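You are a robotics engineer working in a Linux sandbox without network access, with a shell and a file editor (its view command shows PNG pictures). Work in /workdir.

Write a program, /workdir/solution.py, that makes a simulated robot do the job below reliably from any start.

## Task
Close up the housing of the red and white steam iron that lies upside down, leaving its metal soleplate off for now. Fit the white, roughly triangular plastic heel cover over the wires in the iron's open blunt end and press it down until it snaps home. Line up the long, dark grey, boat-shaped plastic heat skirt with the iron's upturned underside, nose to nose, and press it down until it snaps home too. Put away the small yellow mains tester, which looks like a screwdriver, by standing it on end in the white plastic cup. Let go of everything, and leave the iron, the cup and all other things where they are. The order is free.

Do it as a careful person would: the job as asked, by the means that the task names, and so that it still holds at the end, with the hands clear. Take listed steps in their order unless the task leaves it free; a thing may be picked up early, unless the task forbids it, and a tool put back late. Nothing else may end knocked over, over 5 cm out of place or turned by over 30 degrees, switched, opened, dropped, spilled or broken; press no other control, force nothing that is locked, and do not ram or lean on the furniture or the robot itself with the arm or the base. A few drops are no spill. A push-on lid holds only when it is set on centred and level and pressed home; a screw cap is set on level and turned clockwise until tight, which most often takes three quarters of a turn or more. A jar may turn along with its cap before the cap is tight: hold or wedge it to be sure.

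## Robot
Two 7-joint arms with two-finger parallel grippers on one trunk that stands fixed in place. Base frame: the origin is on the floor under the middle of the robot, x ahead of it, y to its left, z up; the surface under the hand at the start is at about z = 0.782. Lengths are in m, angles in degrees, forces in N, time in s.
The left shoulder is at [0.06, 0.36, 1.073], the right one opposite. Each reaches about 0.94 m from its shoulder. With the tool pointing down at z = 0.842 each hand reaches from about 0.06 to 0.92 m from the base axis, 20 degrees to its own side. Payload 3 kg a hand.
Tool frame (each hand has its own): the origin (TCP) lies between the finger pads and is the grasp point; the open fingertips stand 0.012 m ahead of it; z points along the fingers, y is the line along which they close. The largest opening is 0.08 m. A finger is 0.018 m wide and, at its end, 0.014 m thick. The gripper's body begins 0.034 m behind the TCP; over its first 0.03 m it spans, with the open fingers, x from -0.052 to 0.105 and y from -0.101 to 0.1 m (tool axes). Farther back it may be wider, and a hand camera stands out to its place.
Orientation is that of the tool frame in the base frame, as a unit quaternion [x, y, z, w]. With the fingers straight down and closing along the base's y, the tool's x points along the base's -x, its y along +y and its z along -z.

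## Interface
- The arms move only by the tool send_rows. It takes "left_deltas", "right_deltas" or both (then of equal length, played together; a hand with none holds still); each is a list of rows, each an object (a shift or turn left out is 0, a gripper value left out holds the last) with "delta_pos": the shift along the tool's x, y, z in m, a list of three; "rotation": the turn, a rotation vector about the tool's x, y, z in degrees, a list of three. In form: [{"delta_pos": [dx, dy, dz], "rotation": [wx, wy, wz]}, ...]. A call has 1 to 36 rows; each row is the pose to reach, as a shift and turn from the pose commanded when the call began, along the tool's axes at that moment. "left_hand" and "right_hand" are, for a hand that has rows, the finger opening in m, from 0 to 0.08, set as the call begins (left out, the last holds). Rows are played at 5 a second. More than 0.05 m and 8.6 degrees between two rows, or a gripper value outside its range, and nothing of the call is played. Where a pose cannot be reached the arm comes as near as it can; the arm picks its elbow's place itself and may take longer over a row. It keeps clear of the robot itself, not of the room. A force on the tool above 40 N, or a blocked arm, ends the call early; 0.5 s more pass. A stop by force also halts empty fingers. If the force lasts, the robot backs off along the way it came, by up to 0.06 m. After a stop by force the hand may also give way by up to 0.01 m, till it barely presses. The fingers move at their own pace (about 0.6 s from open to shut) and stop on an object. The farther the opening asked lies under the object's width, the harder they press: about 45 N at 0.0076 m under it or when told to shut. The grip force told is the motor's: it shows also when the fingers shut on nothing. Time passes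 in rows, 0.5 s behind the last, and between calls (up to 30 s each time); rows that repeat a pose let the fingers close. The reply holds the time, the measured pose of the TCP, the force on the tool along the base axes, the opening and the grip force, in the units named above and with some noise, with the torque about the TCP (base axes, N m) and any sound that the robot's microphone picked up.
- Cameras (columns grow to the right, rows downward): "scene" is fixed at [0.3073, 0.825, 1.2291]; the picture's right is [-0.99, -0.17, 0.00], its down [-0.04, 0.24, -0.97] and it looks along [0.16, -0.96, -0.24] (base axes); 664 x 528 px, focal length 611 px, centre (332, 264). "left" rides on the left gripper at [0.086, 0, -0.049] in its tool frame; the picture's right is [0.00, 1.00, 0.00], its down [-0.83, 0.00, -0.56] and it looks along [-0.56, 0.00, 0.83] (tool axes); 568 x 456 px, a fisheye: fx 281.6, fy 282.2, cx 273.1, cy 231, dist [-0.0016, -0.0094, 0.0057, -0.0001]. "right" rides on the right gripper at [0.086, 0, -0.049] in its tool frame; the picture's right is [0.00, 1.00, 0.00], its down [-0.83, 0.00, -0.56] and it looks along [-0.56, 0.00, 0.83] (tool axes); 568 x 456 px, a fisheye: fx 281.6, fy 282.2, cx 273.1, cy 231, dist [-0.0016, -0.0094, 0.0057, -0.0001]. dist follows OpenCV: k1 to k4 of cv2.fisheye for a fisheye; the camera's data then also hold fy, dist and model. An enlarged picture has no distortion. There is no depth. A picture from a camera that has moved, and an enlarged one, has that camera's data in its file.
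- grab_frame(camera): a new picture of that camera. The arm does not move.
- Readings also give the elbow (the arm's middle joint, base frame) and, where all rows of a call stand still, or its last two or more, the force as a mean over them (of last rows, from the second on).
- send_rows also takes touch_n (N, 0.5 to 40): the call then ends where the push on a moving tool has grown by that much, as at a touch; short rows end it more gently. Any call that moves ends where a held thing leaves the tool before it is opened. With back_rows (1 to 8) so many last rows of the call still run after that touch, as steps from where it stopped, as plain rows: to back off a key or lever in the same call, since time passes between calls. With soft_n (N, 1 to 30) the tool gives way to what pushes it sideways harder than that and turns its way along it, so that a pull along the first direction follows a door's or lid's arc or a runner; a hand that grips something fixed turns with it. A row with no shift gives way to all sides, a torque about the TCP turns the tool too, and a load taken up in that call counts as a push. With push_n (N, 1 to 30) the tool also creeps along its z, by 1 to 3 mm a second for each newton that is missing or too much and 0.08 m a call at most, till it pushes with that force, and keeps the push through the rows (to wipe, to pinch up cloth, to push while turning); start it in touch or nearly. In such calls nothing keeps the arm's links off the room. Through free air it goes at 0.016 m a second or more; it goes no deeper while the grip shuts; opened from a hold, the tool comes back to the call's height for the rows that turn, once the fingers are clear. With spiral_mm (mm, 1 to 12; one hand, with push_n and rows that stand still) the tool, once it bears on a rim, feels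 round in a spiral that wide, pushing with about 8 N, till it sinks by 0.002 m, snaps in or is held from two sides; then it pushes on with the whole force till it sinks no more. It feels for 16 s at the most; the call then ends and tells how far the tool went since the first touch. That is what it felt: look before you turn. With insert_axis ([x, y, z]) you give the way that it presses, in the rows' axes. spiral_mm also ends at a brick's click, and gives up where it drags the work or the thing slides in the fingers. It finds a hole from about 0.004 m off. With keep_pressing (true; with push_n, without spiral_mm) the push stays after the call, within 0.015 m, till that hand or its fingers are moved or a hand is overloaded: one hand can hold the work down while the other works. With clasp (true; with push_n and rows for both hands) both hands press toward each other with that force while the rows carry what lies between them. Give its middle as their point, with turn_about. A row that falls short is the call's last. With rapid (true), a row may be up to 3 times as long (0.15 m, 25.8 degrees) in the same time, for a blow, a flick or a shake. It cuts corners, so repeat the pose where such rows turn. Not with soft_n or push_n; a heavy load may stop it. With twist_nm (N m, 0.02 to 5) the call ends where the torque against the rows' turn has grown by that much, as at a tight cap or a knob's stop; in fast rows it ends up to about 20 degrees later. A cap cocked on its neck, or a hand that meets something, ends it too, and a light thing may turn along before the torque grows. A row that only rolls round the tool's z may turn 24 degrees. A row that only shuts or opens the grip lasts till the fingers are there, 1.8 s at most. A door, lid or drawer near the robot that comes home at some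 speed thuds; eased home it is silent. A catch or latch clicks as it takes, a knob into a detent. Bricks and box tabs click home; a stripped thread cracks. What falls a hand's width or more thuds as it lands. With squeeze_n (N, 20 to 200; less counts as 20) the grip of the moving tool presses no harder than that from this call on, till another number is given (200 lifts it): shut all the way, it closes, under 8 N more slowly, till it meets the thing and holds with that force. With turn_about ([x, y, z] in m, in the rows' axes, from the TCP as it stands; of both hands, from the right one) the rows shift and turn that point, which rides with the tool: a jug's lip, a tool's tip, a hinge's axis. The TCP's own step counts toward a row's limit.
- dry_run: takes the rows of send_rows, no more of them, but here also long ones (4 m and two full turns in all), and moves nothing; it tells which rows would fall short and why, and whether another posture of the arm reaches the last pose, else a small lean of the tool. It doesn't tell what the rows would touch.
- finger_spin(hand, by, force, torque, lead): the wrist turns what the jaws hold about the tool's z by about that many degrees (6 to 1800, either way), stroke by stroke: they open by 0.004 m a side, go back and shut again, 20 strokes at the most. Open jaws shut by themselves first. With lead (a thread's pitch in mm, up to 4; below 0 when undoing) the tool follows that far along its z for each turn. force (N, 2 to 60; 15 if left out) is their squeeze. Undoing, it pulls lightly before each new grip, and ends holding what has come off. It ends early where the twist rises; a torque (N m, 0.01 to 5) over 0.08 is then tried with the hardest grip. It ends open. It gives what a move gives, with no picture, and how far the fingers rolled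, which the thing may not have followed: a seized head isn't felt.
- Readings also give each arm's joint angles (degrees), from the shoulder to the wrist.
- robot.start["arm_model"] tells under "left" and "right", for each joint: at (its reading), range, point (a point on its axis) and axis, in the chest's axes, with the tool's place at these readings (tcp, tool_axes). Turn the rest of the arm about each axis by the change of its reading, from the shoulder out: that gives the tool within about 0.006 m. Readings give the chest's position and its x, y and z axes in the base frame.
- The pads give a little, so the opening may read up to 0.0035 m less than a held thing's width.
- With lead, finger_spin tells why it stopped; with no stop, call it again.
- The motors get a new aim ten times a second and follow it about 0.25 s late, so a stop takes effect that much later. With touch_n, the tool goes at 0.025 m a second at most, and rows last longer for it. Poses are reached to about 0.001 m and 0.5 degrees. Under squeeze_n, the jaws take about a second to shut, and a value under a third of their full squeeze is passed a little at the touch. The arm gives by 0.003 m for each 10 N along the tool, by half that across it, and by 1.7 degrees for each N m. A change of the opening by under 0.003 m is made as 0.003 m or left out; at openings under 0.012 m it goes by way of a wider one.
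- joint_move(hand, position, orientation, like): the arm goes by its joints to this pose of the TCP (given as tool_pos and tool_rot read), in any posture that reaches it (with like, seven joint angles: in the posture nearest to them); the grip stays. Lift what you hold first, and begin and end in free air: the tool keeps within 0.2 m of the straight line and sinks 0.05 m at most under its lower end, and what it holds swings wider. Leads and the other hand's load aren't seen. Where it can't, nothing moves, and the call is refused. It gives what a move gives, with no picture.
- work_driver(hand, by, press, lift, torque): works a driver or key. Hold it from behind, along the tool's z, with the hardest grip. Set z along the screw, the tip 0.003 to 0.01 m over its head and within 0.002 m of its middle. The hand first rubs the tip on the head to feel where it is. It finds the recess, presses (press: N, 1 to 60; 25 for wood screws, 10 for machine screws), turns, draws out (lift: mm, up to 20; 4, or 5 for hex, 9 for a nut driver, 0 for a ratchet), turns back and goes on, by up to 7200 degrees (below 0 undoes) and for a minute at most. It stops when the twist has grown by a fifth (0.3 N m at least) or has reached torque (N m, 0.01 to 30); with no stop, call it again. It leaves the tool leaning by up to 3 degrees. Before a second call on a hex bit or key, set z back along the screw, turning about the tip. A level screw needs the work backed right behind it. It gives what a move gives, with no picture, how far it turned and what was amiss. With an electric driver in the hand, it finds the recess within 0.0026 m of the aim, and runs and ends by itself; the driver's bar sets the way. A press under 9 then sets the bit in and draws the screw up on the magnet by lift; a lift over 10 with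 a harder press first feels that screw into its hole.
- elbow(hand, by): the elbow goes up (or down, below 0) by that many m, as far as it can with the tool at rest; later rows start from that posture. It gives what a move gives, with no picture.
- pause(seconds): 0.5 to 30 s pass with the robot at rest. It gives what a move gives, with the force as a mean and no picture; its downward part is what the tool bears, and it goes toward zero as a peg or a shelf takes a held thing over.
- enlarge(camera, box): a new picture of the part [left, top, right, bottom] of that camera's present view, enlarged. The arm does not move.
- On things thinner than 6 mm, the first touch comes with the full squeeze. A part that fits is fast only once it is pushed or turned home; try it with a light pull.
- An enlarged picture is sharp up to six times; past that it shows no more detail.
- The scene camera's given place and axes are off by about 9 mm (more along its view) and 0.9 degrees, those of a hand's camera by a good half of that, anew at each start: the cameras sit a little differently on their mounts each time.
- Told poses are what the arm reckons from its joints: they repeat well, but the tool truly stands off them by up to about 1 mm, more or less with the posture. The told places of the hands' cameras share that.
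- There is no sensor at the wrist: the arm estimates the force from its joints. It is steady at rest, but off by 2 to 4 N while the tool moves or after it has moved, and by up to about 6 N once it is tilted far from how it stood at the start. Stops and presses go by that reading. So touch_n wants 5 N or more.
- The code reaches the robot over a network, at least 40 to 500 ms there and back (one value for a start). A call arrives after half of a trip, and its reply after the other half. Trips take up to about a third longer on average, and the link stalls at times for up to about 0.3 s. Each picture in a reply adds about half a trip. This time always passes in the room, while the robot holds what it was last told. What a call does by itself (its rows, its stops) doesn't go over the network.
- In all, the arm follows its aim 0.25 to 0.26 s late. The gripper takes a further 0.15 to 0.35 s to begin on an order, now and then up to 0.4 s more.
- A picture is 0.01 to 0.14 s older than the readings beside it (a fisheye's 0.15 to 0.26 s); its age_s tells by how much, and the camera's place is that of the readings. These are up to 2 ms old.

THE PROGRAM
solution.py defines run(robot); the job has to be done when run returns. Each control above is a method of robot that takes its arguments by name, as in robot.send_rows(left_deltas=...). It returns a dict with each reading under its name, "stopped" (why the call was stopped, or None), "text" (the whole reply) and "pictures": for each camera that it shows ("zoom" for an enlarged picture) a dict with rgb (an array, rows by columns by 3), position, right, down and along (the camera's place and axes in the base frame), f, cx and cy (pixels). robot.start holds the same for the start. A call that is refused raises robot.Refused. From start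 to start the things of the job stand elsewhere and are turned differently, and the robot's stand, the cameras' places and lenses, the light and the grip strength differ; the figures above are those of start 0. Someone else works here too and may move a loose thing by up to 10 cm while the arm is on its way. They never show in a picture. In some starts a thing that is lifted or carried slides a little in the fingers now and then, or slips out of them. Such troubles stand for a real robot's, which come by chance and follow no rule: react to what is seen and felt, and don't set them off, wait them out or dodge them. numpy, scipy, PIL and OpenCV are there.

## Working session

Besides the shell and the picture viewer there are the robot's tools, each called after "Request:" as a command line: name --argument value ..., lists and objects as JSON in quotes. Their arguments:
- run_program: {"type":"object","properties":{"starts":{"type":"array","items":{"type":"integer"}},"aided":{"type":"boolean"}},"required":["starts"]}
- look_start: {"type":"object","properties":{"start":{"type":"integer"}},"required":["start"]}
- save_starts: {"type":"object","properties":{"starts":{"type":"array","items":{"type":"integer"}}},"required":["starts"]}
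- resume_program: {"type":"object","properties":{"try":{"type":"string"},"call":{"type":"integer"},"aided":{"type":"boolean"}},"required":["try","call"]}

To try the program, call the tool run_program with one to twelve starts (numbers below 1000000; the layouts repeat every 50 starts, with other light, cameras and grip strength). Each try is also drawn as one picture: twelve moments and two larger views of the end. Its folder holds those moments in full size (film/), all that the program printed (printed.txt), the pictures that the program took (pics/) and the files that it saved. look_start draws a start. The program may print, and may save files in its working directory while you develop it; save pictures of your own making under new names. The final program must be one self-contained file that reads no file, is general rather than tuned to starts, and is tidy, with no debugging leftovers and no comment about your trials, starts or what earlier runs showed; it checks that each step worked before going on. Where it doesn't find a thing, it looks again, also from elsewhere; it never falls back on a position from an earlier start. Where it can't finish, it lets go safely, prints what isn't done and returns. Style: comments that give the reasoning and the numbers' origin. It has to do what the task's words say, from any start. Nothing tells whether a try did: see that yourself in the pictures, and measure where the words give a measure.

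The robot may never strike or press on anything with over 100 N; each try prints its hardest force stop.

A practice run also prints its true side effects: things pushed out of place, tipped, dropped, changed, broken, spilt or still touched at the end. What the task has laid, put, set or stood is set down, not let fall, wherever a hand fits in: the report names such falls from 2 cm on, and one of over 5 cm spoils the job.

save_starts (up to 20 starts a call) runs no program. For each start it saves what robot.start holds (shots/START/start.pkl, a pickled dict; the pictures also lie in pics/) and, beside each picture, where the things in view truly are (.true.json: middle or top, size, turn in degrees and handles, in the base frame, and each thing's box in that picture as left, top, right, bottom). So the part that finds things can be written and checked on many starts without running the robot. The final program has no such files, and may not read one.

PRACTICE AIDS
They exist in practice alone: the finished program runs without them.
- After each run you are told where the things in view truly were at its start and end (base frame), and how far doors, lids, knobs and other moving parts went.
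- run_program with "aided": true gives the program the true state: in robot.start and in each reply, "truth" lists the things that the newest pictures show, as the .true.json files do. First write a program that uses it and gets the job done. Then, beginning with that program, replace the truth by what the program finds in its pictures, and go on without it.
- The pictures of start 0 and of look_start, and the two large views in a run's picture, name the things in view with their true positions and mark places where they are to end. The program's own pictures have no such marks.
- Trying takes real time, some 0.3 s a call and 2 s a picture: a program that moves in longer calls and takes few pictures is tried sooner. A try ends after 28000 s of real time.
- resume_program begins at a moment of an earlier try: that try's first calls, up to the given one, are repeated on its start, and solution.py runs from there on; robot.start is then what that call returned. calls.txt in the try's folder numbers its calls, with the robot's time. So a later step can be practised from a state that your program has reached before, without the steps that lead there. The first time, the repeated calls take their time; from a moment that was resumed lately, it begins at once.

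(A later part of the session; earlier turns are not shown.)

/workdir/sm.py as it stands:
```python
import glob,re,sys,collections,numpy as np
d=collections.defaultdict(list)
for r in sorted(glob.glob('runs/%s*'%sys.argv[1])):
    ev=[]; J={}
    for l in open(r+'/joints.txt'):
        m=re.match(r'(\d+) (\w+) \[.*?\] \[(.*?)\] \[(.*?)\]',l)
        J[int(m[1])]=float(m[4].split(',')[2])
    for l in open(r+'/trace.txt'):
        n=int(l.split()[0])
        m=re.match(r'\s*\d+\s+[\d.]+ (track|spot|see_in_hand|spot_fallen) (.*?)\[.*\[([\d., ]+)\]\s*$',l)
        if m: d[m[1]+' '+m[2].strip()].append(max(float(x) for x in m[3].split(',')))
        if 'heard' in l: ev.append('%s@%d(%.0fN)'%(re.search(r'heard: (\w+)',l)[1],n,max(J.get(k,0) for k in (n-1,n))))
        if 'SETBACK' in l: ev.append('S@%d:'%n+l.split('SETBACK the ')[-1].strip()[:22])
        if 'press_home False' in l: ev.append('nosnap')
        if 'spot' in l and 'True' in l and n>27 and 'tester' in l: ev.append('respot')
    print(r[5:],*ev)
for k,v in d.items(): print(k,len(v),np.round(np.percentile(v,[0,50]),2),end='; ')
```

Request:
run_program --starts '[163,164,165,166,167,168,169,170,171,172,173,174]'

```text
start 163: the program ran to its end; ended at 282 s after 137 calls; force stops 0; side effects: none; picture: runs/108_start163/film.png
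truly, at the start (base frame, m): steam iron housing middle [0.901, -0.066, 0.867], turned 66.0 degrees; yellow mains tester middle [0.486, -0.13, 0.788], turned -90.0 degrees; plastic cup middle [0.393, -0.035, 0.83], turned 156.0 degrees; iron soleplate middle [0.713, -0.135, 0.815], turned 147.0 degrees; black rag middle [0.676, -0.425, 0.799], its own corners [[0.662, -0.26, 0.785], [0.586, -0.575, 0.785], [0.706, -0.574, 0.785], [0.779, -0.282, 0.809]], 56% lying open; pliers handle middle [0.822, -0.365, 0.812], turned to 0.0 degrees (shut 0.0, open 32.0); large fibre router front antenna middle [0.814, 0.371, 0.838], turned to 4.4 degrees (shut 4.0, open 95.0); bit case lid middle [0.779, 0.1, 0.819], turned to -0.0 degrees (shut 0.0, open 165.0); steel spring clip middle [0.793, -0.41, 0.808], turned -148.0 degrees; long red screwdriver middle [0.783, -0.239, 0.816], turned -87.0 degrees; iron heat skirt middle [0.882, -0.034, 0.941], turned 57.0 degrees; screwdriver bit case middle [0.776, 0.108, 0.81], turned -63.0 degrees; red steam seal middle [0.733, 0.062, 0.809], turned -90.0 degrees; red pliers middle [0.837, -0.377, 0.813], turned 38.0 degrees; iron heel cover middle [0.541, 0.099, 0.789], turned -56.0 degrees; large fibre router middle [0.885, 0.296, 0.831], turned -40.0 degrees
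truly, at the end (base frame, m): steam iron housing middle [0.902, -0.066, 0.867], turned 66.0 degrees; yellow mains tester middle [0.406, -0.024, 0.848], turned 60.0 degrees; plastic cup middle [0.393, -0.035, 0.83], turned 156.0 degrees; black rag middle [0.676, -0.425, 0.799], its own corners [[0.662, -0.26, 0.785], [0.586, -0.575, 0.785], [0.706, -0.574, 0.785], [0.779, -0.282, 0.809]], 56% lying open; fan motor shaft middle [0.789, -0.644, 0.913], turned to -0.0 degrees (shut 0.0, open 360.0); large fibre router front antenna middle [0.814, 0.371, 0.838], turned to 4.4 degrees (shut 4.0, open 95.0); white fan capacitor middle [0.809, -0.455, 0.818], turned -36.0 degrees; steel spring clip middle [0.793, -0.41, 0.808], turned -148.0 degrees; small screw middle [0.776, -0.327, 0.809], turned -140.0 degrees; pliers handle middle [0.822, -0.365, 0.812], turned to 0.0 degrees (shut 0.0, open 32.0); red pliers middle [0.837, -0.377, 0.813], turned 38.0 degrees; iron heel cover middle [0.835, -0.196, 0.869], turned 66.0 degrees; small screw middle [0.838, -0.464, 0.809], turned -170.0 degrees
truly, parts that move: pliers handle turns from 0 (shut) to 32 (open) degrees: 0 at the start, 0 to 0 on the way, 0 at the end; large fibre router front antenna turns from 4 (shut) to 95 (open) degrees: 4.4 at the start, 4.4 to 4.4 on the way, 4.4 at the end; bit case lid turns from 0 (shut) to 165 (open) degrees: -0 at the start, -0 to -0 on the way, -0 at the end; fan motor shaft turns from 0 (shut) to 360 (open) degrees: -0 at the start, -0 to -0 on the way, -0 at the end; large fibre router back antenna turns from 18 (shut) to 95 (open) degrees: 17.7 at the start, 17.7 to 17.7 on the way, 17.7 at the end; skirt's neutral contact slides from 0 (shut) to 2 (open) mm: -0 at the start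, -0 to -0 on the way, -0 at the end; skirt's live contact slides from 0 (shut) to 2 (open) mm: -0 at the start, -0 to -0 on the way, -0 at the end; brass terminal screw turns from 0 (shut) to 1080 (open) degrees: 360 at the start, 360 to 360 on the way, 360 at the end
The mains tester is in place.
The heat skirt is in place.
The heel cover is in place.

start 164: the program ran to its end; ended at 321 s after 136 calls; force stops 0; side effects: none; picture: runs/108_start164/film.png
truly, at the start (base frame, m): steam iron housing middle [0.901, -0.066, 0.867], turned 66.0 degrees; yellow mains tester middle [0.486, -0.13, 0.788], turned -90.0 degrees; plastic cup middle [0.329, -0.091, 0.83], turned -33.0 degrees; bit case lid middle [0.779, 0.1, 0.819], turned to -0.0 degrees (shut 0.0, open 165.0); large fibre router front antenna middle [0.814, 0.371, 0.838], turned to 4.4 degrees (shut 4.0, open 95.0); screwdriver bit case middle [0.776, 0.108, 0.81], turned -63.0 degrees; red steam seal middle [0.733, 0.062, 0.809], turned -90.0 degrees; iron heel cover middle [0.541, 0.099, 0.789], turned -56.0 degrees; large fibre router middle [0.885, 0.296, 0.831], turned -40.0 degrees; power adapter box middle [0.88, 0.302, 0.797], turned -40.0 degrees; iron heat skirt middle [0.882, -0.034, 0.941], turned 57.0 degrees; skirt screw middle [0.902, 0.14, 0.81], turned 165.0 degrees; large fibre router back antenna middle [0.974, 0.13, 0.87], turned to 17.7 degrees (shut 18.0, open 95.0); iron soleplate middle [0.713, -0.135, 0.815], turned 147.0 degrees; black rag middle [0.676, -0.425, 0.799], its own corners [[0.662, -0.26, 0.785], [0.586, -0.575, 0.785], [0.706, -0.574, 0.785], [0.779, -0.282, 0.809]], 56% lying open
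truly, at the end (base frame, m): steam iron housing middle [0.902, -0.065, 0.867], turned 66.0 degrees; yellow mains tester middle [0.342, -0.079, 0.848], turned 60.0 degrees; plastic cup middle [0.329, -0.091, 0.83], turned -33.0 degrees; black rag middle [0.676, -0.425, 0.799], its own corners [[0.662, -0.26, 0.785], [0.586, -0.575, 0.785], [0.706, -0.574, 0.785], [0.779, -0.282, 0.809]], 56% lying open; fan motor shaft middle [0.789, -0.644, 0.913], turned to -0.0 degrees (shut 0.0, open 360.0); large fibre router front antenna middle [0.814, 0.371, 0.838], turned to 4.4 degrees (shut 4.0, open 95.0); white fan capacitor middle [0.809, -0.455, 0.818], turned -36.0 degrees; steel spring clip middle [0.793, -0.41, 0.808], turned -148.0 degrees; small screw middle [0.776, -0.327, 0.809], turned -140.0 degrees; pliers handle middle [0.822, -0.365, 0.812], turned to 0.0 degrees (shut 0.0, open 32.0); red pliers middle [0.837, -0.377, 0.813], turned 38.0 degrees; iron heel cover middle [0.836, -0.196, 0.869], turned 65.0 degrees; small screw middle [0.838, -0.464, 0.809], turned -170.0 degrees
truly, parts that move: bit case lid turns from 0 (shut) to 165 (open) degrees: -0 at the start, -0 to -0 on the way, -0 at the end; large fibre router front antenna turns from 4 (shut) to 95 (open) degrees: 4.4 at the start, 4.4 to 4.4 on the way, 4.4 at the end; large fibre router back antenna turns from 18 (shut) to 95 (open) degrees: 17.7 at the start, 17.7 to 17.7 on the way, 17.7 at the end; fan motor shaft turns from 0 (shut) to 360 (open) degrees: -0 at the start, -0 to -0 on the way, -0 at the end; pliers handle turns from 0 (shut) to 32 (open) degrees: 0 at the start, 0 to 0 on the way, 0 at the end; skirt's neutral contact slides from 0 (shut) to 2 (open) mm: -0 at the start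, -0 to -0 on the way, -0 at the end; skirt's live contact slides from 0 (shut) to 2 (open) mm: -0 at the start, -0 to -0 on the way, -0 at the end; brass terminal screw turns from 0 (shut) to 1080 (open) degrees: 360 at the start, 360 to 360 on the way, 360 at the end
The mains tester is in place.
The heat skirt is in place.
The heel cover is in place.

start 165: the program ran to its end; ended at 365 s after 183 calls; force stops 0; side effects: none; picture: runs/108_start165/film.png
truly, at the start (base frame, m): steam iron housing middle [0.901, -0.066, 0.867], turned 66.0 degrees; yellow mains tester middle [0.486, -0.13, 0.788], turned -90.0 degrees; plastic cup middle [0.317, 0.013, 0.83], turned 118.0 degrees; bit case lid middle [0.779, 0.1, 0.819], turned to -0.0 degrees (shut 0.0, open 165.0); red steam seal middle [0.733, 0.062, 0.809], turned -90.0 degrees; screwdriver bit case middle [0.776, 0.108, 0.81], turned -63.0 degrees; iron heat skirt middle [0.882, -0.034, 0.941], turned 57.0 degrees; black rag middle [0.676, -0.425, 0.799], its own corners [[0.662, -0.26, 0.785], [0.586, -0.575, 0.785], [0.706, -0.574, 0.785], [0.779, -0.282, 0.809]], 56% lying open; iron heel cover middle [0.541, 0.099, 0.789], turned -56.0 degrees; large fibre router front antenna middle [0.814, 0.371, 0.838], turned to 4.4 degrees (shut 4.0, open 95.0); large fibre router middle [0.885, 0.296, 0.831], turned -40.0 degrees; skirt screw middle [0.902, 0.141, 0.81], turned 165.0 degrees; iron soleplate middle [0.713, -0.135, 0.815], turned 147.0 degrees; large fibre router back antenna middle [0.974, 0.13, 0.87], turned to 17.7 degrees (shut 18.0, open 95.0); steel spring clip middle [0.793, -0.41, 0.808], turned -148.0 degrees; power adapter box middle [0.88, 0.302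, 0.797], turned -40.0 degrees
truly, at the end (base frame, m): steam iron housing middle [0.902, -0.065, 0.867], turned 66.0 degrees; yellow mains tester middle [0.33, 0.025, 0.848], turned 60.0 degrees; plastic cup middle [0.317, 0.013, 0.83], turned 118.0 degrees; black rag middle [0.676, -0.425, 0.799], its own corners [[0.662, -0.26, 0.785], [0.586, -0.575, 0.785], [0.706, -0.574, 0.785], [0.779, -0.282, 0.809]], 56% lying open; fan motor shaft middle [0.789, -0.644, 0.913], turned to -0.0 degrees (shut 0.0, open 360.0); large fibre router front antenna middle [0.814, 0.371, 0.838], turned to 4.4 degrees (shut 4.0, open 95.0); white fan capacitor middle [0.809, -0.454, 0.818], turned -36.0 degrees; steel spring clip middle [0.793, -0.41, 0.808], turned -148.0 degrees; small screw middle [0.776, -0.327, 0.809], turned -140.0 degrees; pliers handle middle [0.822, -0.364, 0.812], turned to 0.0 degrees (shut 0.0, open 32.0); red pliers middle [0.837, -0.376, 0.813], turned 38.0 degrees; iron heel cover middle [0.836, -0.196, 0.869], turned 66.0 degrees; small screw middle [0.838, -0.464, 0.809], turned -170.0 degrees
truly, parts that move: bit case lid turns from 0 (shut) to 165 (open) degrees: -0 at the start, -0 to -0 on the way, -0 at the end; large fibre router front antenna turns from 4 (shut) to 95 (open) degrees: 4.4 at the start, 4.4 to 4.4 on the way, 4.4 at the end; large fibre router back antenna turns from 18 (shut) to 95 (open) degrees: 17.7 at the start, 17.7 to 17.7 on the way, 17.7 at the end; fan motor shaft turns from 0 (shut) to 360 (open) degrees: -0 at the start, -0 to -0 on the way, -0 at the end; pliers handle turns from 0 (shut) to 32 (open) degrees: 0 at the start, 0 to 0 on the way, 0 at the end; skirt's neutral contact slides from 0 (shut)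 to 2 (open) mm: -0 at the start, -0 to -0 on the way, -0 at the end; skirt's live contact slides from 0 (shut) to 2 (open) mm: -0 at the start, -0 to -0 on the way, -0 at the end; brass terminal screw turns from 0 (shut) to 1080 (open) degrees: 360 at the start, 360 to 360 on the way, 360 at the end
The mains tester is in place.
The heat skirt is in place.
Setback: the heel cover slipped out of the left hand.
Setback: the heel cover slipped out of the left hand.
The heel cover is in place.

start 166: the program ran to its end; ended at 295 s after 146 calls; force stops 0; side effects: none; picture: runs/108_start166/film.png
truly, at the start (base frame, m): steam iron housing middle [0.901, -0.066, 0.867], turned 66.0 degrees; yellow mains tester middle [0.486, -0.13, 0.788], turned -90.0 degrees; plastic cup middle [0.376, -0.046, 0.83], turned 5.0 degrees; iron heel cover middle [0.541, 0.099, 0.789], turned -56.0 degrees; iron soleplate middle [0.713, -0.135, 0.815], turned 147.0 degrees
truly, at the end (base frame, m): steam iron housing middle [0.902, -0.065, 0.867], turned 65.0 degrees; yellow mains tester middle [0.389, -0.035, 0.848], turned 60.0 degrees; plastic cup middle [0.376, -0.046, 0.83], turned 5.0 degrees; black rag middle [0.676, -0.425, 0.799], its own corners [[0.662, -0.26, 0.785], [0.586, -0.575, 0.785], [0.706, -0.574, 0.785], [0.779, -0.282, 0.809]], 56% lying open; fan motor shaft middle [0.789, -0.644, 0.913], turned to -0.0 degrees (shut 0.0, open 360.0); large fibre router front antenna middle [0.814, 0.371, 0.838], turned to 4.4 degrees (shut 4.0, open 95.0); white fan capacitor middle [0.809, -0.455, 0.818], turned -36.0 degrees; steel spring clip middle [0.793, -0.41, 0.808], turned -148.0 degrees; small screw middle [0.776, -0.327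, 0.809], turned -140.0 degrees; pliers handle middle [0.822, -0.365, 0.812], turned to 0.0 degrees (shut 0.0, open 32.0); red pliers middle [0.837, -0.377, 0.813], turned 38.0 degrees; iron heel cover middle [0.834, -0.195, 0.869], turned 65.0 degrees; small screw middle [0.838, -0.464, 0.809], turned -170.0 degrees
truly, parts that move: fan motor shaft turns from 0 (shut) to 360 (open) degrees: -0 at the start, -0 to -0 on the way, -0 at the end; pliers handle turns from 0 (shut) to 32 (open) degrees: 0 at the start, 0 to 0 on the way, 0 at the end; bit case lid turns from 0 (shut) to 165 (open) degrees: -0 at the start, -0 to -0 on the way, -0 at the end; large fibre router front antenna turns from 4 (shut) to 95 (open) degrees: 4.4 at the start, 4.4 to 4.4 on the way, 4.4 at the end; large fibre router back antenna turns from 18 (shut) to 95 (open) degrees: 17.7 at the start, 17.7 to 17.7 on the way, 17.7 at the end; skirt's neutral contact slides from 0 (shut) to 2 (open) mm: -0 at the start, -0 to -0 on the way, -0 at the end; skirt's live contact slides from 0 (shut) to 2 (open) mm: -0 at the start, -0 to -0 on the way, -0 at the end; brass terminal screw turns from 0 (shut) to 1080 (open) degrees: 360 at the start, 360 to 360 on the way, 360 at the end
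The mains tester is in place.
The heat skirt is in place.
The heel cover is in place.

start 167: the program ran to its end; ended at 285 s after 138 calls; force stops 0; side effects: none; picture: runs/108_start167/film.png
truly, at the start (base frame, m): steam iron housing middle [0.901, -0.066, 0.867], turned 66.0 degrees; yellow mains tester middle [0.486, -0.13, 0.788], turned -90.0 degrees; plastic cup middle [0.327, -0.074, 0.83], turned -89.0 degrees; iron heel cover middle [0.541, 0.099, 0.789], turned -56.0 degrees; red steam seal middle [0.733, 0.062, 0.809], turned -90.0 degrees; bit case lid middle [0.779, 0.1, 0.819], turned to -0.0 degrees (shut 0.0, open 165.0); screwdriver bit case middle [0.776, 0.108, 0.81], turned -63.0 degrees; iron soleplate middle [0.713, -0.135, 0.815], turned 147.0 degrees; black rag middle [0.676, -0.425, 0.799], its own corners [[0.662, -0.26, 0.785], [0.586, -0.575, 0.785], [0.706, -0.574, 0.785], [0.779, -0.282, 0.809]], 56% lying open; large fibre router front antenna middle [0.814, 0.371, 0.838], turned to 4.4 degrees (shut 4.0, open 95.0); iron heat skirt middle [0.882, -0.034, 0.941], turned 57.0 degrees; large fibre router middle [0.885, 0.296, 0.831], turned -40.0 degrees; steel spring clip middle [0.793, -0.41, 0.808], turned -148.0 degrees
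truly, at the end (base frame, m): steam iron housing middle [0.902, -0.065, 0.867], turned 66.0 degrees; yellow mains tester middle [0.341, -0.063, 0.848], turned 60.0 degrees; plastic cup middle [0.327, -0.074, 0.83], turned -89.0 degrees; black rag middle [0.676, -0.425, 0.799], its own corners [[0.662, -0.26, 0.785], [0.586, -0.575, 0.785], [0.706, -0.574, 0.785], [0.779, -0.282, 0.809]], 56% lying open; fan motor shaft middle [0.789, -0.644, 0.913], turned to -0.0 degrees (shut 0.0, open 360.0); large fibre router front antenna middle [0.814, 0.371, 0.838], turned to 4.4 degrees (shut 4.0, open 95.0); white fan capacitor middle [0.809, -0.454, 0.818], turned -36.0 degrees; steel spring clip middle [0.793, -0.41, 0.808], turned -148.0 degrees; small screw middle [0.776, -0.327, 0.809], turned -140.0 degrees; pliers handle middle [0.822, -0.364, 0.812], turned to 0.0 degrees (shut 0.0, open 32.0); red pliers middle [0.837, -0.376, 0.813], turned 38.0 degrees; iron heel cover middle [0.836, -0.195, 0.869], turned 66.0 degrees; small screw middle [0.838, -0.464, 0.809], turned -170.0 degrees
truly, parts that move: bit case lid turns from 0 (shut) to 165 (open) degrees: -0 at the start, -0 to -0 on the way, -0 at the end; large fibre router front antenna turns from 4 (shut) to 95 (open) degrees: 4.4 at the start, 4.4 to 4.4 on the way, 4.4 at the end; fan motor shaft turns from 0 (shut) to 360 (open) degrees: -0 at the start, -0 to -0 on the way, -0 at the end; pliers handle turns from 0 (shut) to 32 (open) degrees: 0 at the start, 0 to 0 on the way, 0 at the end; large fibre router back antenna turns from 18 (shut) to 95 (open) degrees: 17.7 at the start, 17.7 to 17.7 on the way, 17.7 at the end; skirt's neutral contact slides from 0 (shut) to 2 (open) mm: -0 at the start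, -0 to -0 on the way, -0 at the end; skirt's live contact slides from 0 (shut) to 2 (open) mm: -0 at the start, -0 to -0 on the way, -0 at the end; brass terminal screw turns from 0 (shut) to 1080 (open) degrees: 360 at the start, 360 to 360 on the way, 360 at the end
The mains tester is in place.
The heat skirt is in place.
The heel cover is in place.

start 168: the program ran to its end; ended at 289 s after 138 calls; force stops 0; side effects: none; picture: runs/108_start168/film.png
truly, at the start (base frame, m): steam iron housing middle [0.901, -0.116, 0.867], turned 66.0 degrees; yellow mains tester middle [0.486, -0.18, 0.788], turned -90.0 degrees; plastic cup middle [0.325, -0.035, 0.83], turned 12.0 degrees; iron heel cover middle [0.541, 0.049, 0.789], turned -56.0 degrees; red steam seal middle [0.733, 0.012, 0.809], turned -90.0 degrees; bit case lid middle [0.779, 0.05, 0.819], turned to -0.0 degrees (shut 0.0, open 165.0); screwdriver bit case middle [0.776, 0.058, 0.81], turned -63.0 degrees; iron soleplate middle [0.713, -0.185, 0.815], turned 147.0 degrees
truly, at the end (base frame, m): steam iron housing middle [0.901, -0.116, 0.867], turned 66.0 degrees; yellow mains tester middle [0.338, -0.024, 0.848], turned 60.0 degrees; plastic cup middle [0.325, -0.035, 0.83], turned 12.0 degrees; black rag middle [0.676, -0.475, 0.799], its own corners [[0.662, -0.31, 0.785], [0.586, -0.625, 0.785], [0.706, -0.624, 0.785], [0.779, -0.332, 0.809]], 56% lying open; large fibre router front antenna middle [0.814, 0.321, 0.838], turned to 4.4 degrees (shut 4.0, open 95.0); steel spring clip middle [0.793, -0.46, 0.808], turned -148.0 degrees; iron heel cover middle [0.835, -0.246, 0.869], turned 66.0 degrees; white fan capacitor middle [0.809, -0.505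, 0.818], turned -36.0 degrees; steel terminal screw middle [0.767, -0.243, 0.823], turned to 0.0 degrees (shut 0.0, open 1080.0); pliers handle middle [0.822, -0.415, 0.812], turned to 0.0 degrees (shut 0.0, open 32.0); fan motor shaft middle [0.789, -0.694, 0.913], turned to -0.0 degrees (shut 0.0, open 360.0); red pliers middle [0.837, -0.427, 0.813], turned 38.0 degrees; iron soleplate middle [0.713, -0.185, 0.815], turned 147.0 degrees; skirt's neutral contact middle [0.848, -0.169, 0.933], slid to -0.0 (shut 0.0, open 0.002)
truly, parts that move: bit case lid turns from 0 (shut) to 165 (open) degrees: -0 at the start, -0 to -0 on the way, -0 at the end; pliers handle turns from 0 (shut) to 32 (open) degrees: 0 at the start, 0 to 0 on the way, 0 at the end; fan motor shaft turns from 0 (shut) to 360 (open) degrees: -0 at the start, -0 to -0 on the way, -0 at the end; large fibre router front antenna turns from 4 (shut) to 95 (open) degrees: 4.4 at the start, 4.4 to 4.4 on the way, 4.4 at the end; large fibre router back antenna turns from 18 (shut) to 95 (open) degrees: 17.7 at the start, 17.7 to 17.7 on the way, 17.7 at the end; skirt's neutral contact slides from 0 (shut) to 2 (open) mm: -0 at the start, -0 to -0 on the way, -0 at the end; skirt's live contact slides from 0 (shut) to 2 (open) mm: -0 at the start, -0 to -0 on the way, -0 at the end; brass terminal screw turns from 0 (shut) to 1080 (open) degrees: 360 at the start, 360 to 360 on the way, 360 at the end
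The mains tester is in place.
The heat skirt is in place.
The heel cover is in place.

start 169: the program ran to its end; ended at 315 s after 137 calls; force stops 0; side effects: none; picture: runs/108_start169/film.png
truly, at the start (base frame, m): steam iron housing middle [0.901, -0.066, 0.867], turned 66.0 degrees; yellow mains tester middle [0.486, -0.13, 0.788], turned -90.0 degrees; plastic cup middle [0.327, -0.012, 0.83], turned 24.0 degrees; iron heel cover middle [0.541, 0.099, 0.789], turned -56.0 degrees; red steam seal middle [0.733, 0.062, 0.809], turned -90.0 degrees; bit case lid middle [0.779, 0.1, 0.819], turned to -0.0 degrees (shut 0.0, open 165.0); screwdriver bit case middle [0.776, 0.108, 0.81], turned -63.0 degrees; large fibre router front antenna middle [0.814, 0.371, 0.838], turned to 4.4 degrees (shut 4.0, open 95.0); iron heat skirt middle [0.882, -0.034, 0.941], turned 57.0 degrees; black rag middle [0.676, -0.425, 0.799], its own corners [[0.662, -0.26, 0.785], [0.586, -0.575, 0.785], [0.706, -0.574, 0.785], [0.779, -0.282, 0.809]], 56% lying open; large fibre router middle [0.885, 0.296, 0.831], turned -40.0 degrees
truly, at the end (base frame, m): steam iron housing middle [0.902, -0.066, 0.867], turned 66.0 degrees; yellow mains tester middle [0.34, 0.0, 0.848], turned 60.0 degrees; plastic cup middle [0.327, -0.012, 0.83], turned 24.0 degrees; black rag middle [0.676, -0.425, 0.799], its own corners [[0.662, -0.26, 0.785], [0.586, -0.575, 0.785], [0.706, -0.574, 0.785], [0.779, -0.282, 0.809]], 56% lying open; fan motor shaft middle [0.789, -0.644, 0.913], turned to -0.0 degrees (shut 0.0, open 360.0); large fibre router front antenna middle [0.814, 0.371, 0.838], turned to 4.4 degrees (shut 4.0, open 95.0); white fan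 capacitor middle [0.809, -0.455, 0.818], turned -36.0 degrees; steel spring clip middle [0.793, -0.41, 0.808], turned -148.0 degrees; small screw middle [0.776, -0.327, 0.809], turned -140.0 degrees; pliers handle middle [0.822, -0.365, 0.812], turned to 0.0 degrees (shut 0.0, open 32.0); red pliers middle [0.837, -0.377, 0.813], turned 38.0 degrees; iron heel cover middle [0.835, -0.196, 0.869], turned 66.0 degrees; small screw middle [0.838, -0.464, 0.809], turned -170.0 degrees
truly, parts that move: bit case lid turns from 0 (shut) to 165 (open) degrees: -0 at the start, -0 to -0 on the way, -0 at the end; large fibre router front antenna turns from 4 (shut) to 95 (open) degrees: 4.4 at the start, 4.4 to 4.4 on the way, 4.4 at the end; fan motor shaft turns from 0 (shut) to 360 (open) degrees: -0 at the start, -0 to -0 on the way, -0 at the end; pliers handle turns from 0 (shut) to 32 (open) degrees: 0 at the start, 0 to 0 on the way, 0 at the end; large fibre router back antenna turns from 18 (shut) to 95 (open) degrees: 17.7 at the start, 17.7 to 17.7 on the way, 17.7 at the end; skirt's neutral contact slides from 0 (shut) to 2 (open) mm: -0 at the start, -0 to -0 on the way, -0 at the end; skirt's live contact slides from 0 (shut) to 2 (open) mm: -0 at the start, -0 to -0 on the way, -0 at the end; brass terminal screw turns from 0 (shut) to 1080 (open) degrees: 360 at the start, 360 to 360 on the way, 360 at the end
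The mains tester is in place.
The heat skirt is in place.
The heel cover is in place.

start 170: the program ran to its end; ended at 365 s after 157 calls; force stops 0; side effects: none; picture: runs/108_start170/film.png
truly, at the start (base frame, m): steam iron housing middle [0.951, -0.066, 0.867], turned 66.0 degrees; yellow mains tester middle [0.536, -0.13, 0.788], turned -90.0 degrees; plastic cup middle [0.409, -0.019, 0.83], turned -108.0 degrees; iron heel cover middle [0.591, 0.099, 0.789], turned -56.0 degrees; black rag middle [0.726, -0.425, 0.799], its own corners [[0.712, -0.26, 0.785], [0.636, -0.575, 0.785], [0.756, -0.574, 0.785], [0.829, -0.282, 0.809]], 56% lying open; iron soleplate middle [0.763, -0.135, 0.815], turned 147.0 degrees
truly, at the end (base frame, m): steam iron housing middle [0.952, -0.065, 0.867], turned 66.0 degrees; yellow mains tester middle [0.422, -0.008, 0.848], turned 59.0 degrees; plastic cup middle [0.409, -0.019, 0.83], turned -108.0 degrees; black rag middle [0.726, -0.425, 0.799], its own corners [[0.712, -0.26, 0.785], [0.636, -0.575, 0.785], [0.756, -0.574, 0.785], [0.829, -0.282, 0.809]], 56% lying open; fan motor shaft middle [0.839, -0.644, 0.913], turned to -0.0 degrees (shut 0.0, open 360.0); large fibre router front antenna middle [0.864, 0.371, 0.838], turned to 4.4 degrees (shut 4.0, open 95.0); small screw middle [0.826, -0.327, 0.809], turned -140.0 degrees
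truly, parts that move: fan motor shaft turns from 0 (shut) to 360 (open) degrees: -0 at the start, -0 to -0 on the way, -0 at the end; bit case lid turns from 0 (shut) to 165 (open) degrees: -0 at the start, -0 to -0 on the way, -0 at the end; large fibre router front antenna turns from 4 (shut) to 95 (open) degrees: 4.4 at the start, 4.4 to 4.4 on the way, 4.4 at the end; skirt's neutral contact slides from 0 (shut) to 2 (open) mm: -0 at the start, -0 to -0 on the way, -0 at the end; skirt's live contact slides from 0 (shut) to 2 (open) mm: -0 at the start, -0 to -0 on the way, -0 at the end; brass terminal screw turns from 0 (shut) to 1080 (open) degrees: 360 at the start, 360 to 360 on the way, 360 at the end; steel terminal screw turns from 0 (shut) to 1080 (open) degrees: 0 at the start, 0 to 0 on the way, 0 at the end; large fibre router back antenna turns from 18 (shut) to 95 (open) degrees: 17.7 at the start, 17.7 to 17.7 on the way, 17.7 at the end
The mains tester is in place.
The heat skirt is in place.
Setback: the heel cover slipped out of the left hand.
The heel cover is in place.

start 171: the program ran to its end; ended at 288 s after 136 calls; force stops 0; side effects: none; picture: runs/108_start171/film.png
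truly, at the start (base frame, m): steam iron housing middle [0.951, -0.066, 0.867], turned 66.0 degrees; yellow mains tester middle [0.536, -0.13, 0.788], turned -90.0 degrees; plastic cup middle [0.391, -0.054, 0.83], turned 63.0 degrees; iron heel cover middle [0.591, 0.099, 0.789], turned -56.0 degrees; red steam seal middle [0.783, 0.062, 0.809], turned -90.0 degrees; bit case lid middle [0.829, 0.1, 0.819], turned to -0.0 degrees (shut 0.0, open 165.0); screwdriver bit case middle [0.826, 0.108, 0.81], turned -63.0 degrees; black rag middle [0.726, -0.425, 0.799], its own corners [[0.712, -0.26, 0.785], [0.636, -0.575, 0.785], [0.756, -0.574, 0.785], [0.829, -0.282, 0.809]], 56% lying open; iron heat skirt middle [0.932, -0.034, 0.941], turned 57.0 degrees
truly, at the end (base frame, m): steam iron housing middle [0.953, -0.065, 0.867], turned 65.0 degrees; yellow mains tester middle [0.404, -0.042, 0.848], turned 60.0 degrees; plastic cup middle [0.391, -0.054, 0.83], turned 63.0 degrees; black rag middle [0.726, -0.425, 0.799], its own corners [[0.712, -0.26, 0.785], [0.636, -0.575, 0.785], [0.756, -0.574, 0.785], [0.829, -0.282, 0.809]], 56% lying open; fan motor shaft middle [0.839, -0.644, 0.913], turned to -0.0 degrees (shut 0.0, open 360.0); large fibre router front antenna middle [0.864, 0.371, 0.838], turned to 4.4 degrees (shut 4.0, open 95.0); small screw middle [0.826, -0.327, 0.809], turned -140.0 degrees; steel spring clip middle [0.843, -0.41, 0.808], turned -148.0 degrees; white fan capacitor middle [0.859, -0.454, 0.818], turned -36.0 degrees
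truly, parts that move: bit case lid turns from 0 (shut) to 165 (open) degrees: -0 at the start, -0 to -0 on the way, -0 at the end; fan motor shaft turns from 0 (shut) to 360 (open) degrees: -0 at the start, -0 to -0 on the way, -0 at the end; skirt's neutral contact slides from 0 (shut) to 2 (open) mm: -0 at the start, -0 to -0 on the way, -0 at the end; skirt's live contact slides from 0 (shut) to 2 (open) mm: -0 at the start, -0 to -0 on the way, -0 at the end; brass terminal screw turns from 0 (shut) to 1080 (open) degrees: 360 at the start, 360 to 360 on the way, 360 at the end; steel terminal screw turns from 0 (shut) to 1080 (open) degrees: 0 at the start, 0 to 0 on the way, 0 at the end; large fibre router front antenna turns from 4 (shut) to 95 (open) degrees: 4.4 at the start, 4.4 to 4.4 on the way, 4.4 at the end; large fibre router back antenna turns from 18 (shut) to 95 (open) degrees: 17.7 at the start, 17.7 to 17.7 on the way, 17.7 at the end
The mains tester is in place.
The heat skirt is in place.
The heel cover is in place.

start 172: the program ran to its end; ended at 320 s after 157 calls; force stops 0; side effects: none; picture: runs/108_start172/film.png
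truly, at the start (base frame, m): steam iron housing middle [0.901, -0.016, 0.867], turned 66.0 degrees; yellow mains tester middle [0.486, -0.08, 0.788], turned -90.0 degrees; plastic cup middle [0.329, -0.033, 0.83], turned -36.0 degrees; iron heel cover middle [0.541, 0.149, 0.789], turned -56.0 degrees; red steam seal middle [0.733, 0.112, 0.809], turned -90.0 degrees; bit case lid middle [0.779, 0.15, 0.819], turned to -0.0 degrees (shut 0.0, open 165.0); screwdriver bit case middle [0.776, 0.158, 0.81], turned -63.0 degrees; iron soleplate middle [0.713, -0.085, 0.815], turned 147.0 degrees
truly, at the end (base frame, m): steam iron housing middle [0.902, -0.015, 0.867], turned 66.0 degrees; yellow mains tester middle [0.343, -0.021, 0.848], turned 59.0 degrees; plastic cup middle [0.329, -0.033, 0.83], turned -36.0 degrees; black rag middle [0.676, -0.375, 0.799], its own corners [[0.662, -0.21, 0.785], [0.586, -0.525, 0.785], [0.706, -0.524, 0.785], [0.779, -0.232, 0.809]], 56% lying open; fan motor shaft middle [0.789, -0.594, 0.913], turned to -0.0 degrees (shut 0.0, open 360.0); large fibre router front antenna middle [0.814, 0.421, 0.838], turned to 4.4 degrees (shut 4.0, open 95.0); white fan capacitor middle [0.809, -0.405, 0.818], turned -36.0 degrees; steel spring clip middle [0.793, -0.36, 0.808], turned -148.0 degrees; small screw middle [0.776, -0.277, 0.809], turned -140.0 degrees; ceiling fan motor middle [0.789, -0.594, 0.823], turned -90.0 degrees; pliers handle middle [0.822, -0.315, 0.812], turned to 0.0 degrees (shut 0.0, open 32.0); small screw middle [0.838, -0.414, 0.809], turned -170.0 degrees
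truly, parts that move: bit case lid turns from 0 (shut) to 165 (open) degrees: -0 at the start, -0 to -0 on the way, -0 at the end; fan motor shaft turns from 0 (shut) to 360 (open) degrees: -0 at the start, -0 to -0 on the way, -0 at the end; pliers handle turns from 0 (shut) to 32 (open) degrees: 0 at the start, 0 to 0 on the way, 0 at the end; skirt's neutral contact slides from 0 (shut) to 2 (open) mm: -0 at the start, -0 to -0 on the way, -0 at the end; skirt's live contact slides from 0 (shut) to 2 (open) mm: -0 at the start, -0 to -0 on the way, -0 at the end; brass terminal screw turns from 0 (shut) to 1080 (open) degrees: 360 at the start, 360 to 360 on the way, 360 at the end; steel terminal screw turns from 0 (shut) to 1080 (open) degrees: 0 at the start, 0 to 0 on the way, 0 at the end; large fibre router front antenna turns from 4 (shut) to 95 (open) degrees: 4.4 at the start, 4.4 to 4.4 on the way, 4.4 at the end
Setback: the mains tester slipped out of the right hand.
The mains tester is in place.
The heat skirt is in place.
The heel cover is in place.

start 173: the program ran to its end; ended at 270 s after 137 calls; force stops 0; side effects: none; picture: runs/108_start173/film.png
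truly, at the start (base frame, m): steam iron housing middle [0.901, -0.016, 0.867], turned 66.0 degrees; yellow mains tester middle [0.486, -0.08, 0.788], turned -90.0 degrees; plastic cup middle [0.381, 0.078, 0.83], turned -14.0 degrees; black rag middle [0.676, -0.375, 0.799], its own corners [[0.662, -0.21, 0.785], [0.586, -0.525, 0.785], [0.706, -0.524, 0.785], [0.779, -0.232, 0.809]], 56% lying open; iron heel cover middle [0.541, 0.149, 0.789], turned -56.0 degrees; large fibre router front antenna middle [0.814, 0.421, 0.838], turned to 4.4 degrees (shut 4.0, open 95.0); bit case lid middle [0.779, 0.15, 0.819], turned to -0.0 degrees (shut 0.0, open 165.0); red steam seal middle [0.733, 0.112, 0.809], turned -90.0 degrees; screwdriver bit case middle [0.776, 0.158, 0.81], turned -63.0 degrees; iron soleplate middle [0.713, -0.085, 0.815], turned 147.0 degrees; steel spring clip middle [0.793, -0.36, 0.808], turned -148.0 degrees; large fibre router middle [0.885, 0.346, 0.831], turned -40.0 degrees; pliers handle middle [0.822, -0.314, 0.812], turned to 0.0 degrees (shut 0.0, open 32.0); white fan capacitor middle [0.809, -0.404, 0.818], turned -36.0 degrees; red pliers middle [0.837, -0.326, 0.813], turned 38.0 degrees; power adapter box middle [0.88, 0.352, 0.797], turned -40.0 degrees
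truly, at the end (base frame, m): steam iron housing middle [0.902, -0.014, 0.867], turned 66.0 degrees; yellow mains tester middle [0.394, 0.089, 0.848], turned 59.0 degrees; plastic cup middle [0.381, 0.078, 0.83], turned -14.0 degrees; black rag middle [0.676, -0.375, 0.799], its own corners [[0.662, -0.21, 0.785], [0.586, -0.525, 0.785], [0.706, -0.524, 0.785], [0.779, -0.232, 0.809]], 56% lying open; fan motor shaft middle [0.789, -0.594, 0.913], turned to -0.0 degrees (shut 0.0, open 360.0); large fibre router front antenna middle [0.814, 0.421, 0.838], turned to 4.4 degrees (shut 4.0, open 95.0); white fan capacitor middle [0.809, -0.404, 0.818], turned -36.0 degrees; steel spring clip middle [0.793, -0.36, 0.808], turned -148.0 degrees; small screw middle [0.776, -0.277, 0.809], turned -140.0 degrees; ceiling fan motor middle [0.789, -0.594, 0.823], turned -90.0 degrees; pliers handle middle [0.822, -0.314, 0.812], turned to 0.0 degrees (shut 0.0, open 32.0); small screw middle [0.838, -0.414, 0.809], turned -170.0 degrees
truly, parts that move: large fibre router front antenna turns from 4 (shut) to 95 (open) degrees: 4.4 at the start, 4.4 to 4.4 on the way, 4.4 at the end; bit case lid turns from 0 (shut) to 165 (open) degrees: -0 at the start, -0 to -0 on the way, -0 at the end; pliers handle turns from 0 (shut) to 32 (open) degrees: 0 at the start, 0 to 0 on the way, 0 at the end; fan motor shaft turns from 0 (shut) to 360 (open) degrees: -0 at the start, -0 to -0 on the way, -0 at the end; skirt's neutral contact slides from 0 (shut) to 2 (open) mm: -0 at the start, -0 to -0 on the way, -0 at the end; skirt's live contact slides from 0 (shut) to 2 (open) mm: -0 at the start, -0 to -0 on the way, -0 at the end; brass terminal screw turns from 0 (shut) to 1080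 (open) degrees: 360 at the start, 360 to 360 on the way, 360 at the end; steel terminal screw turns from 0 (shut) to 1080 (open) degrees: 0 at the start, 0 to 0 on the way, 0 at the end
The mains tester is in place.
The heat skirt is in place.
The heel cover is in place.

start 174: the program ran to its end; ended at 296 s after 137 calls; force stops 0; side effects: none; picture: runs/108_start174/film.png
truly, at the start (base frame, m): steam iron housing middle [0.901, -0.066, 0.867], turned 66.0 degrees; yellow mains tester middle [0.486, -0.13, 0.788], turned -90.0 degrees; plastic cup middle [0.293, -0.113, 0.83], turned -34.0 degrees; iron heel cover middle [0.541, 0.099, 0.789], turned -56.0 degrees; red steam seal middle [0.733, 0.062, 0.809], turned -90.0 degrees; black rag middle [0.676, -0.425, 0.799], its own corners [[0.662, -0.26, 0.785], [0.586, -0.575, 0.785], [0.706, -0.574, 0.785], [0.779, -0.282, 0.809]], 56% lying open; bit case lid middle [0.779, 0.1, 0.819], turned to -0.0 degrees (shut 0.0, open 165.0); screwdriver bit case middle [0.776, 0.108, 0.81], turned -63.0 degrees; iron soleplate middle [0.713, -0.135, 0.815], turned 147.0 degrees; steel spring clip middle [0.793, -0.41, 0.808], turned -148.0 degrees; pliers handle middle [0.822, -0.364, 0.812], turned to 0.0 degrees (shut 0.0, open 32.0); white fan capacitor middle [0.809, -0.454, 0.818], turned -36.0 degrees
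truly, at the end (base frame, m): steam iron housing middle [0.902, -0.065, 0.867], turned 65.0 degrees; yellow mains tester middle [0.307, -0.101, 0.848], turned 59.0 degrees; plastic cup middle [0.293, -0.113, 0.83], turned -35.0 degrees; black rag middle [0.676, -0.425, 0.799], its own corners [[0.662, -0.26, 0.785], [0.586, -0.575, 0.785], [0.706, -0.574, 0.785], [0.779, -0.282, 0.809]], 56% lying open; fan motor shaft middle [0.789, -0.644, 0.913], turned to -0.0 degrees (shut 0.0, open 360.0); large fibre router front antenna middle [0.814, 0.371, 0.838], turned to 4.4 degrees (shut 4.0, open 95.0); white fan capacitor middle [0.809, -0.454, 0.818], turned -36.0 degrees; steel spring clip middle [0.793, -0.41, 0.808], turned -148.0 degrees; small screw middle [0.776, -0.327, 0.809], turned -140.0 degrees; pliers handle middle [0.822, -0.364, 0.812], turned to 0.0 degrees (shut 0.0, open 32.0); small screw middle [0.831, -0.456, 0.809], turned -5.0 degrees; small screw middle [0.829, -0.475, 0.809], turned -175.0 degrees; red pliers middle [0.837, -0.376, 0.813], turned 38.0 degrees; iron heel cover middle [0.835, -0.195, 0.869], turned 65.0 degrees; small screw middle [0.838, -0.464, 0.809], turned -170.0 degrees
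truly, parts that move: bit case lid turns from 0 (shut) to 165 (open) degrees: -0 at the start, -0 to -0 on the way, -0 at the end; pliers handle turns from 0 (shut) to 32 (open) degrees: 0 at the start, 0 to 0 on the way, 0 at the end; fan motor shaft turns from 0 (shut) to 360 (open) degrees: -0 at the start, -0 to -0 on the way, -0 at the end; skirt's neutral contact slides from 0 (shut) to 2 (open) mm: -0 at the start, -0 to -0 on the way, -0 at the end; large fibre router front antenna turns from 4 (shut) to 95 (open) degrees: 4.4 at the start, 4.4 to 4.4 on the way, 4.4 at the end; large fibre router back antenna turns from 18 (shut) to 95 (open) degrees: 17.7 at the start, 17.7 to 17.7 on the way, 17.7 at the end; skirt's live contact slides from 0 (shut) to 2 (open) mm: -0 at the start, -0 to -0 on the way, -0 at the end; brass terminal screw turns from 0 (shut) to 1080 (open) degrees: 360 at the start, 360 to 360 on the way, 360 at the end
The mains tester is in place.
The heat skirt is in place.
The heel cover is in place.
```

```bash
cd /workdir; rm -rf /tmp/src_108; cp -r src /tmp/src_108; python sm.py 108; echo; for r in runs/108_*; do echo ${r:5} $(grep see_on_iron $r/trace.txt | tail -2 | sed 's/.*see_on_iron//; s/true//' | tr -s ' ' | tr -d '\n'); done
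```

```text
108_start163 snap@82(24N) snap@130(20N)
108_start164 snap@82(21N) snap@129(17N)
108_start165 respot snap@88(24N) S@110:heel cover slipped out S@130:heel cover slipped out snap@176(19N)
108_start166 snap@84(20N) snap@140(35N)
108_start167 snap@83(23N) snap@131(18N)
108_start168 snap@83(26N) snap@131(18N)
108_start169 snap@82(19N) snap@130(19N)
108_start170 snap@83(22N) S@105:heel cover slipped out snap@150(18N)
108_start171 snap@82(19N) snap@129(20N)
108_start172 S@35:mains tester slipped o respot snap@102(19N) snap@150(19N)
108_start173 snap@82(21N) snap@130(19N)
108_start174 snap@82(22N) snap@130(18N)
spot iron True 12 [0.58 0.72]; spot cup True 12 [0.4  0.46]; spot mains tester True 14 [0.41 0.54]; track mains tester 27 [0.59 0.79]; track cup 25 [0.63 0.72]; see_in_hand right mains tester 12 [0.67 0.77]; spot heat skirt True 12 [0.58 0.62]; track heat skirt 24 [0.54 0.66]; track iron 60 [0.69 0.79]; see_in_hand right heat skirt 24 [0.64 0.71]; spot heel cover True 12 [0.63 0.67]; track heel cover 30 [0.88 0.94]; see_in_hand left heel cover 12 [0.76 0.89]; see_in_hand right heel cover 12 [0.7  0.73]; spot_fallen True 3 [0.79 0.82]; 
108_start163 [-0.2 0.3 12. 0.2 -0.1 0.1] [-0.2 0.8 0.8 -0.4 -0.2 0.2]
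108_start164 [ 0.8 -0. 12.2 0.5 -0.1 -0.1] [-0.4 0.5 0.7 -0.1 -0.2 0.5]
108_start165 [-0.1 0.4 11.1 0.3 0.1 -0. ] [ 0.1 -0.3 0.7 -0.1 -0. 0. ]
108_start166 [ 0.3 0.2 12.4 0.4 -0.2 0.1] [-0.5 0.9 0.6 -0.1 -0.4 0.6]
108_start167 [-0.4 -0.5 12. 0.1 -0. -0. ] [ 0.1 0.5 1.1 -0.3 0. 0.5]
108_start168 [-0.2 0.1 11.4 0.3 -0. 0.1] [-0.2 0.1 0.6 -0.2 -0.2 0.1]
108_start169 [-0.2 0.6 12.1 0.3 -0.1 0.5] [-0.6 0.4 0.4 0.1 -0.3 0.3]
108_start170 [-0.2 0.8 11. 0. 0.2 0.1] [-0.1 -0.2 0.6 -0.1 -0.1 0.2]
108_start171 [ 0.1 1.1 12.4 -0.1 -0.1 0.3] [-0.4 0.3 0.5 -0.1 -0.2 0.2]
108_start172 [ 0. 0.3 11.3 0.1 0.2 0.4] [-0.1 -0. 0.5 -0.1 -0.1 -0.1]
108_start173 [-0.1 1.1 11.3 0.2 0.2 0.2] [-0.4 0.1 0.7 -0.1 -0.1 0.3]
108_start174 [-0.6 0.4 12.4 -0. -0.2 0.2] [-0.2 0.5 0.9 0.3 0.2 0.2]
```

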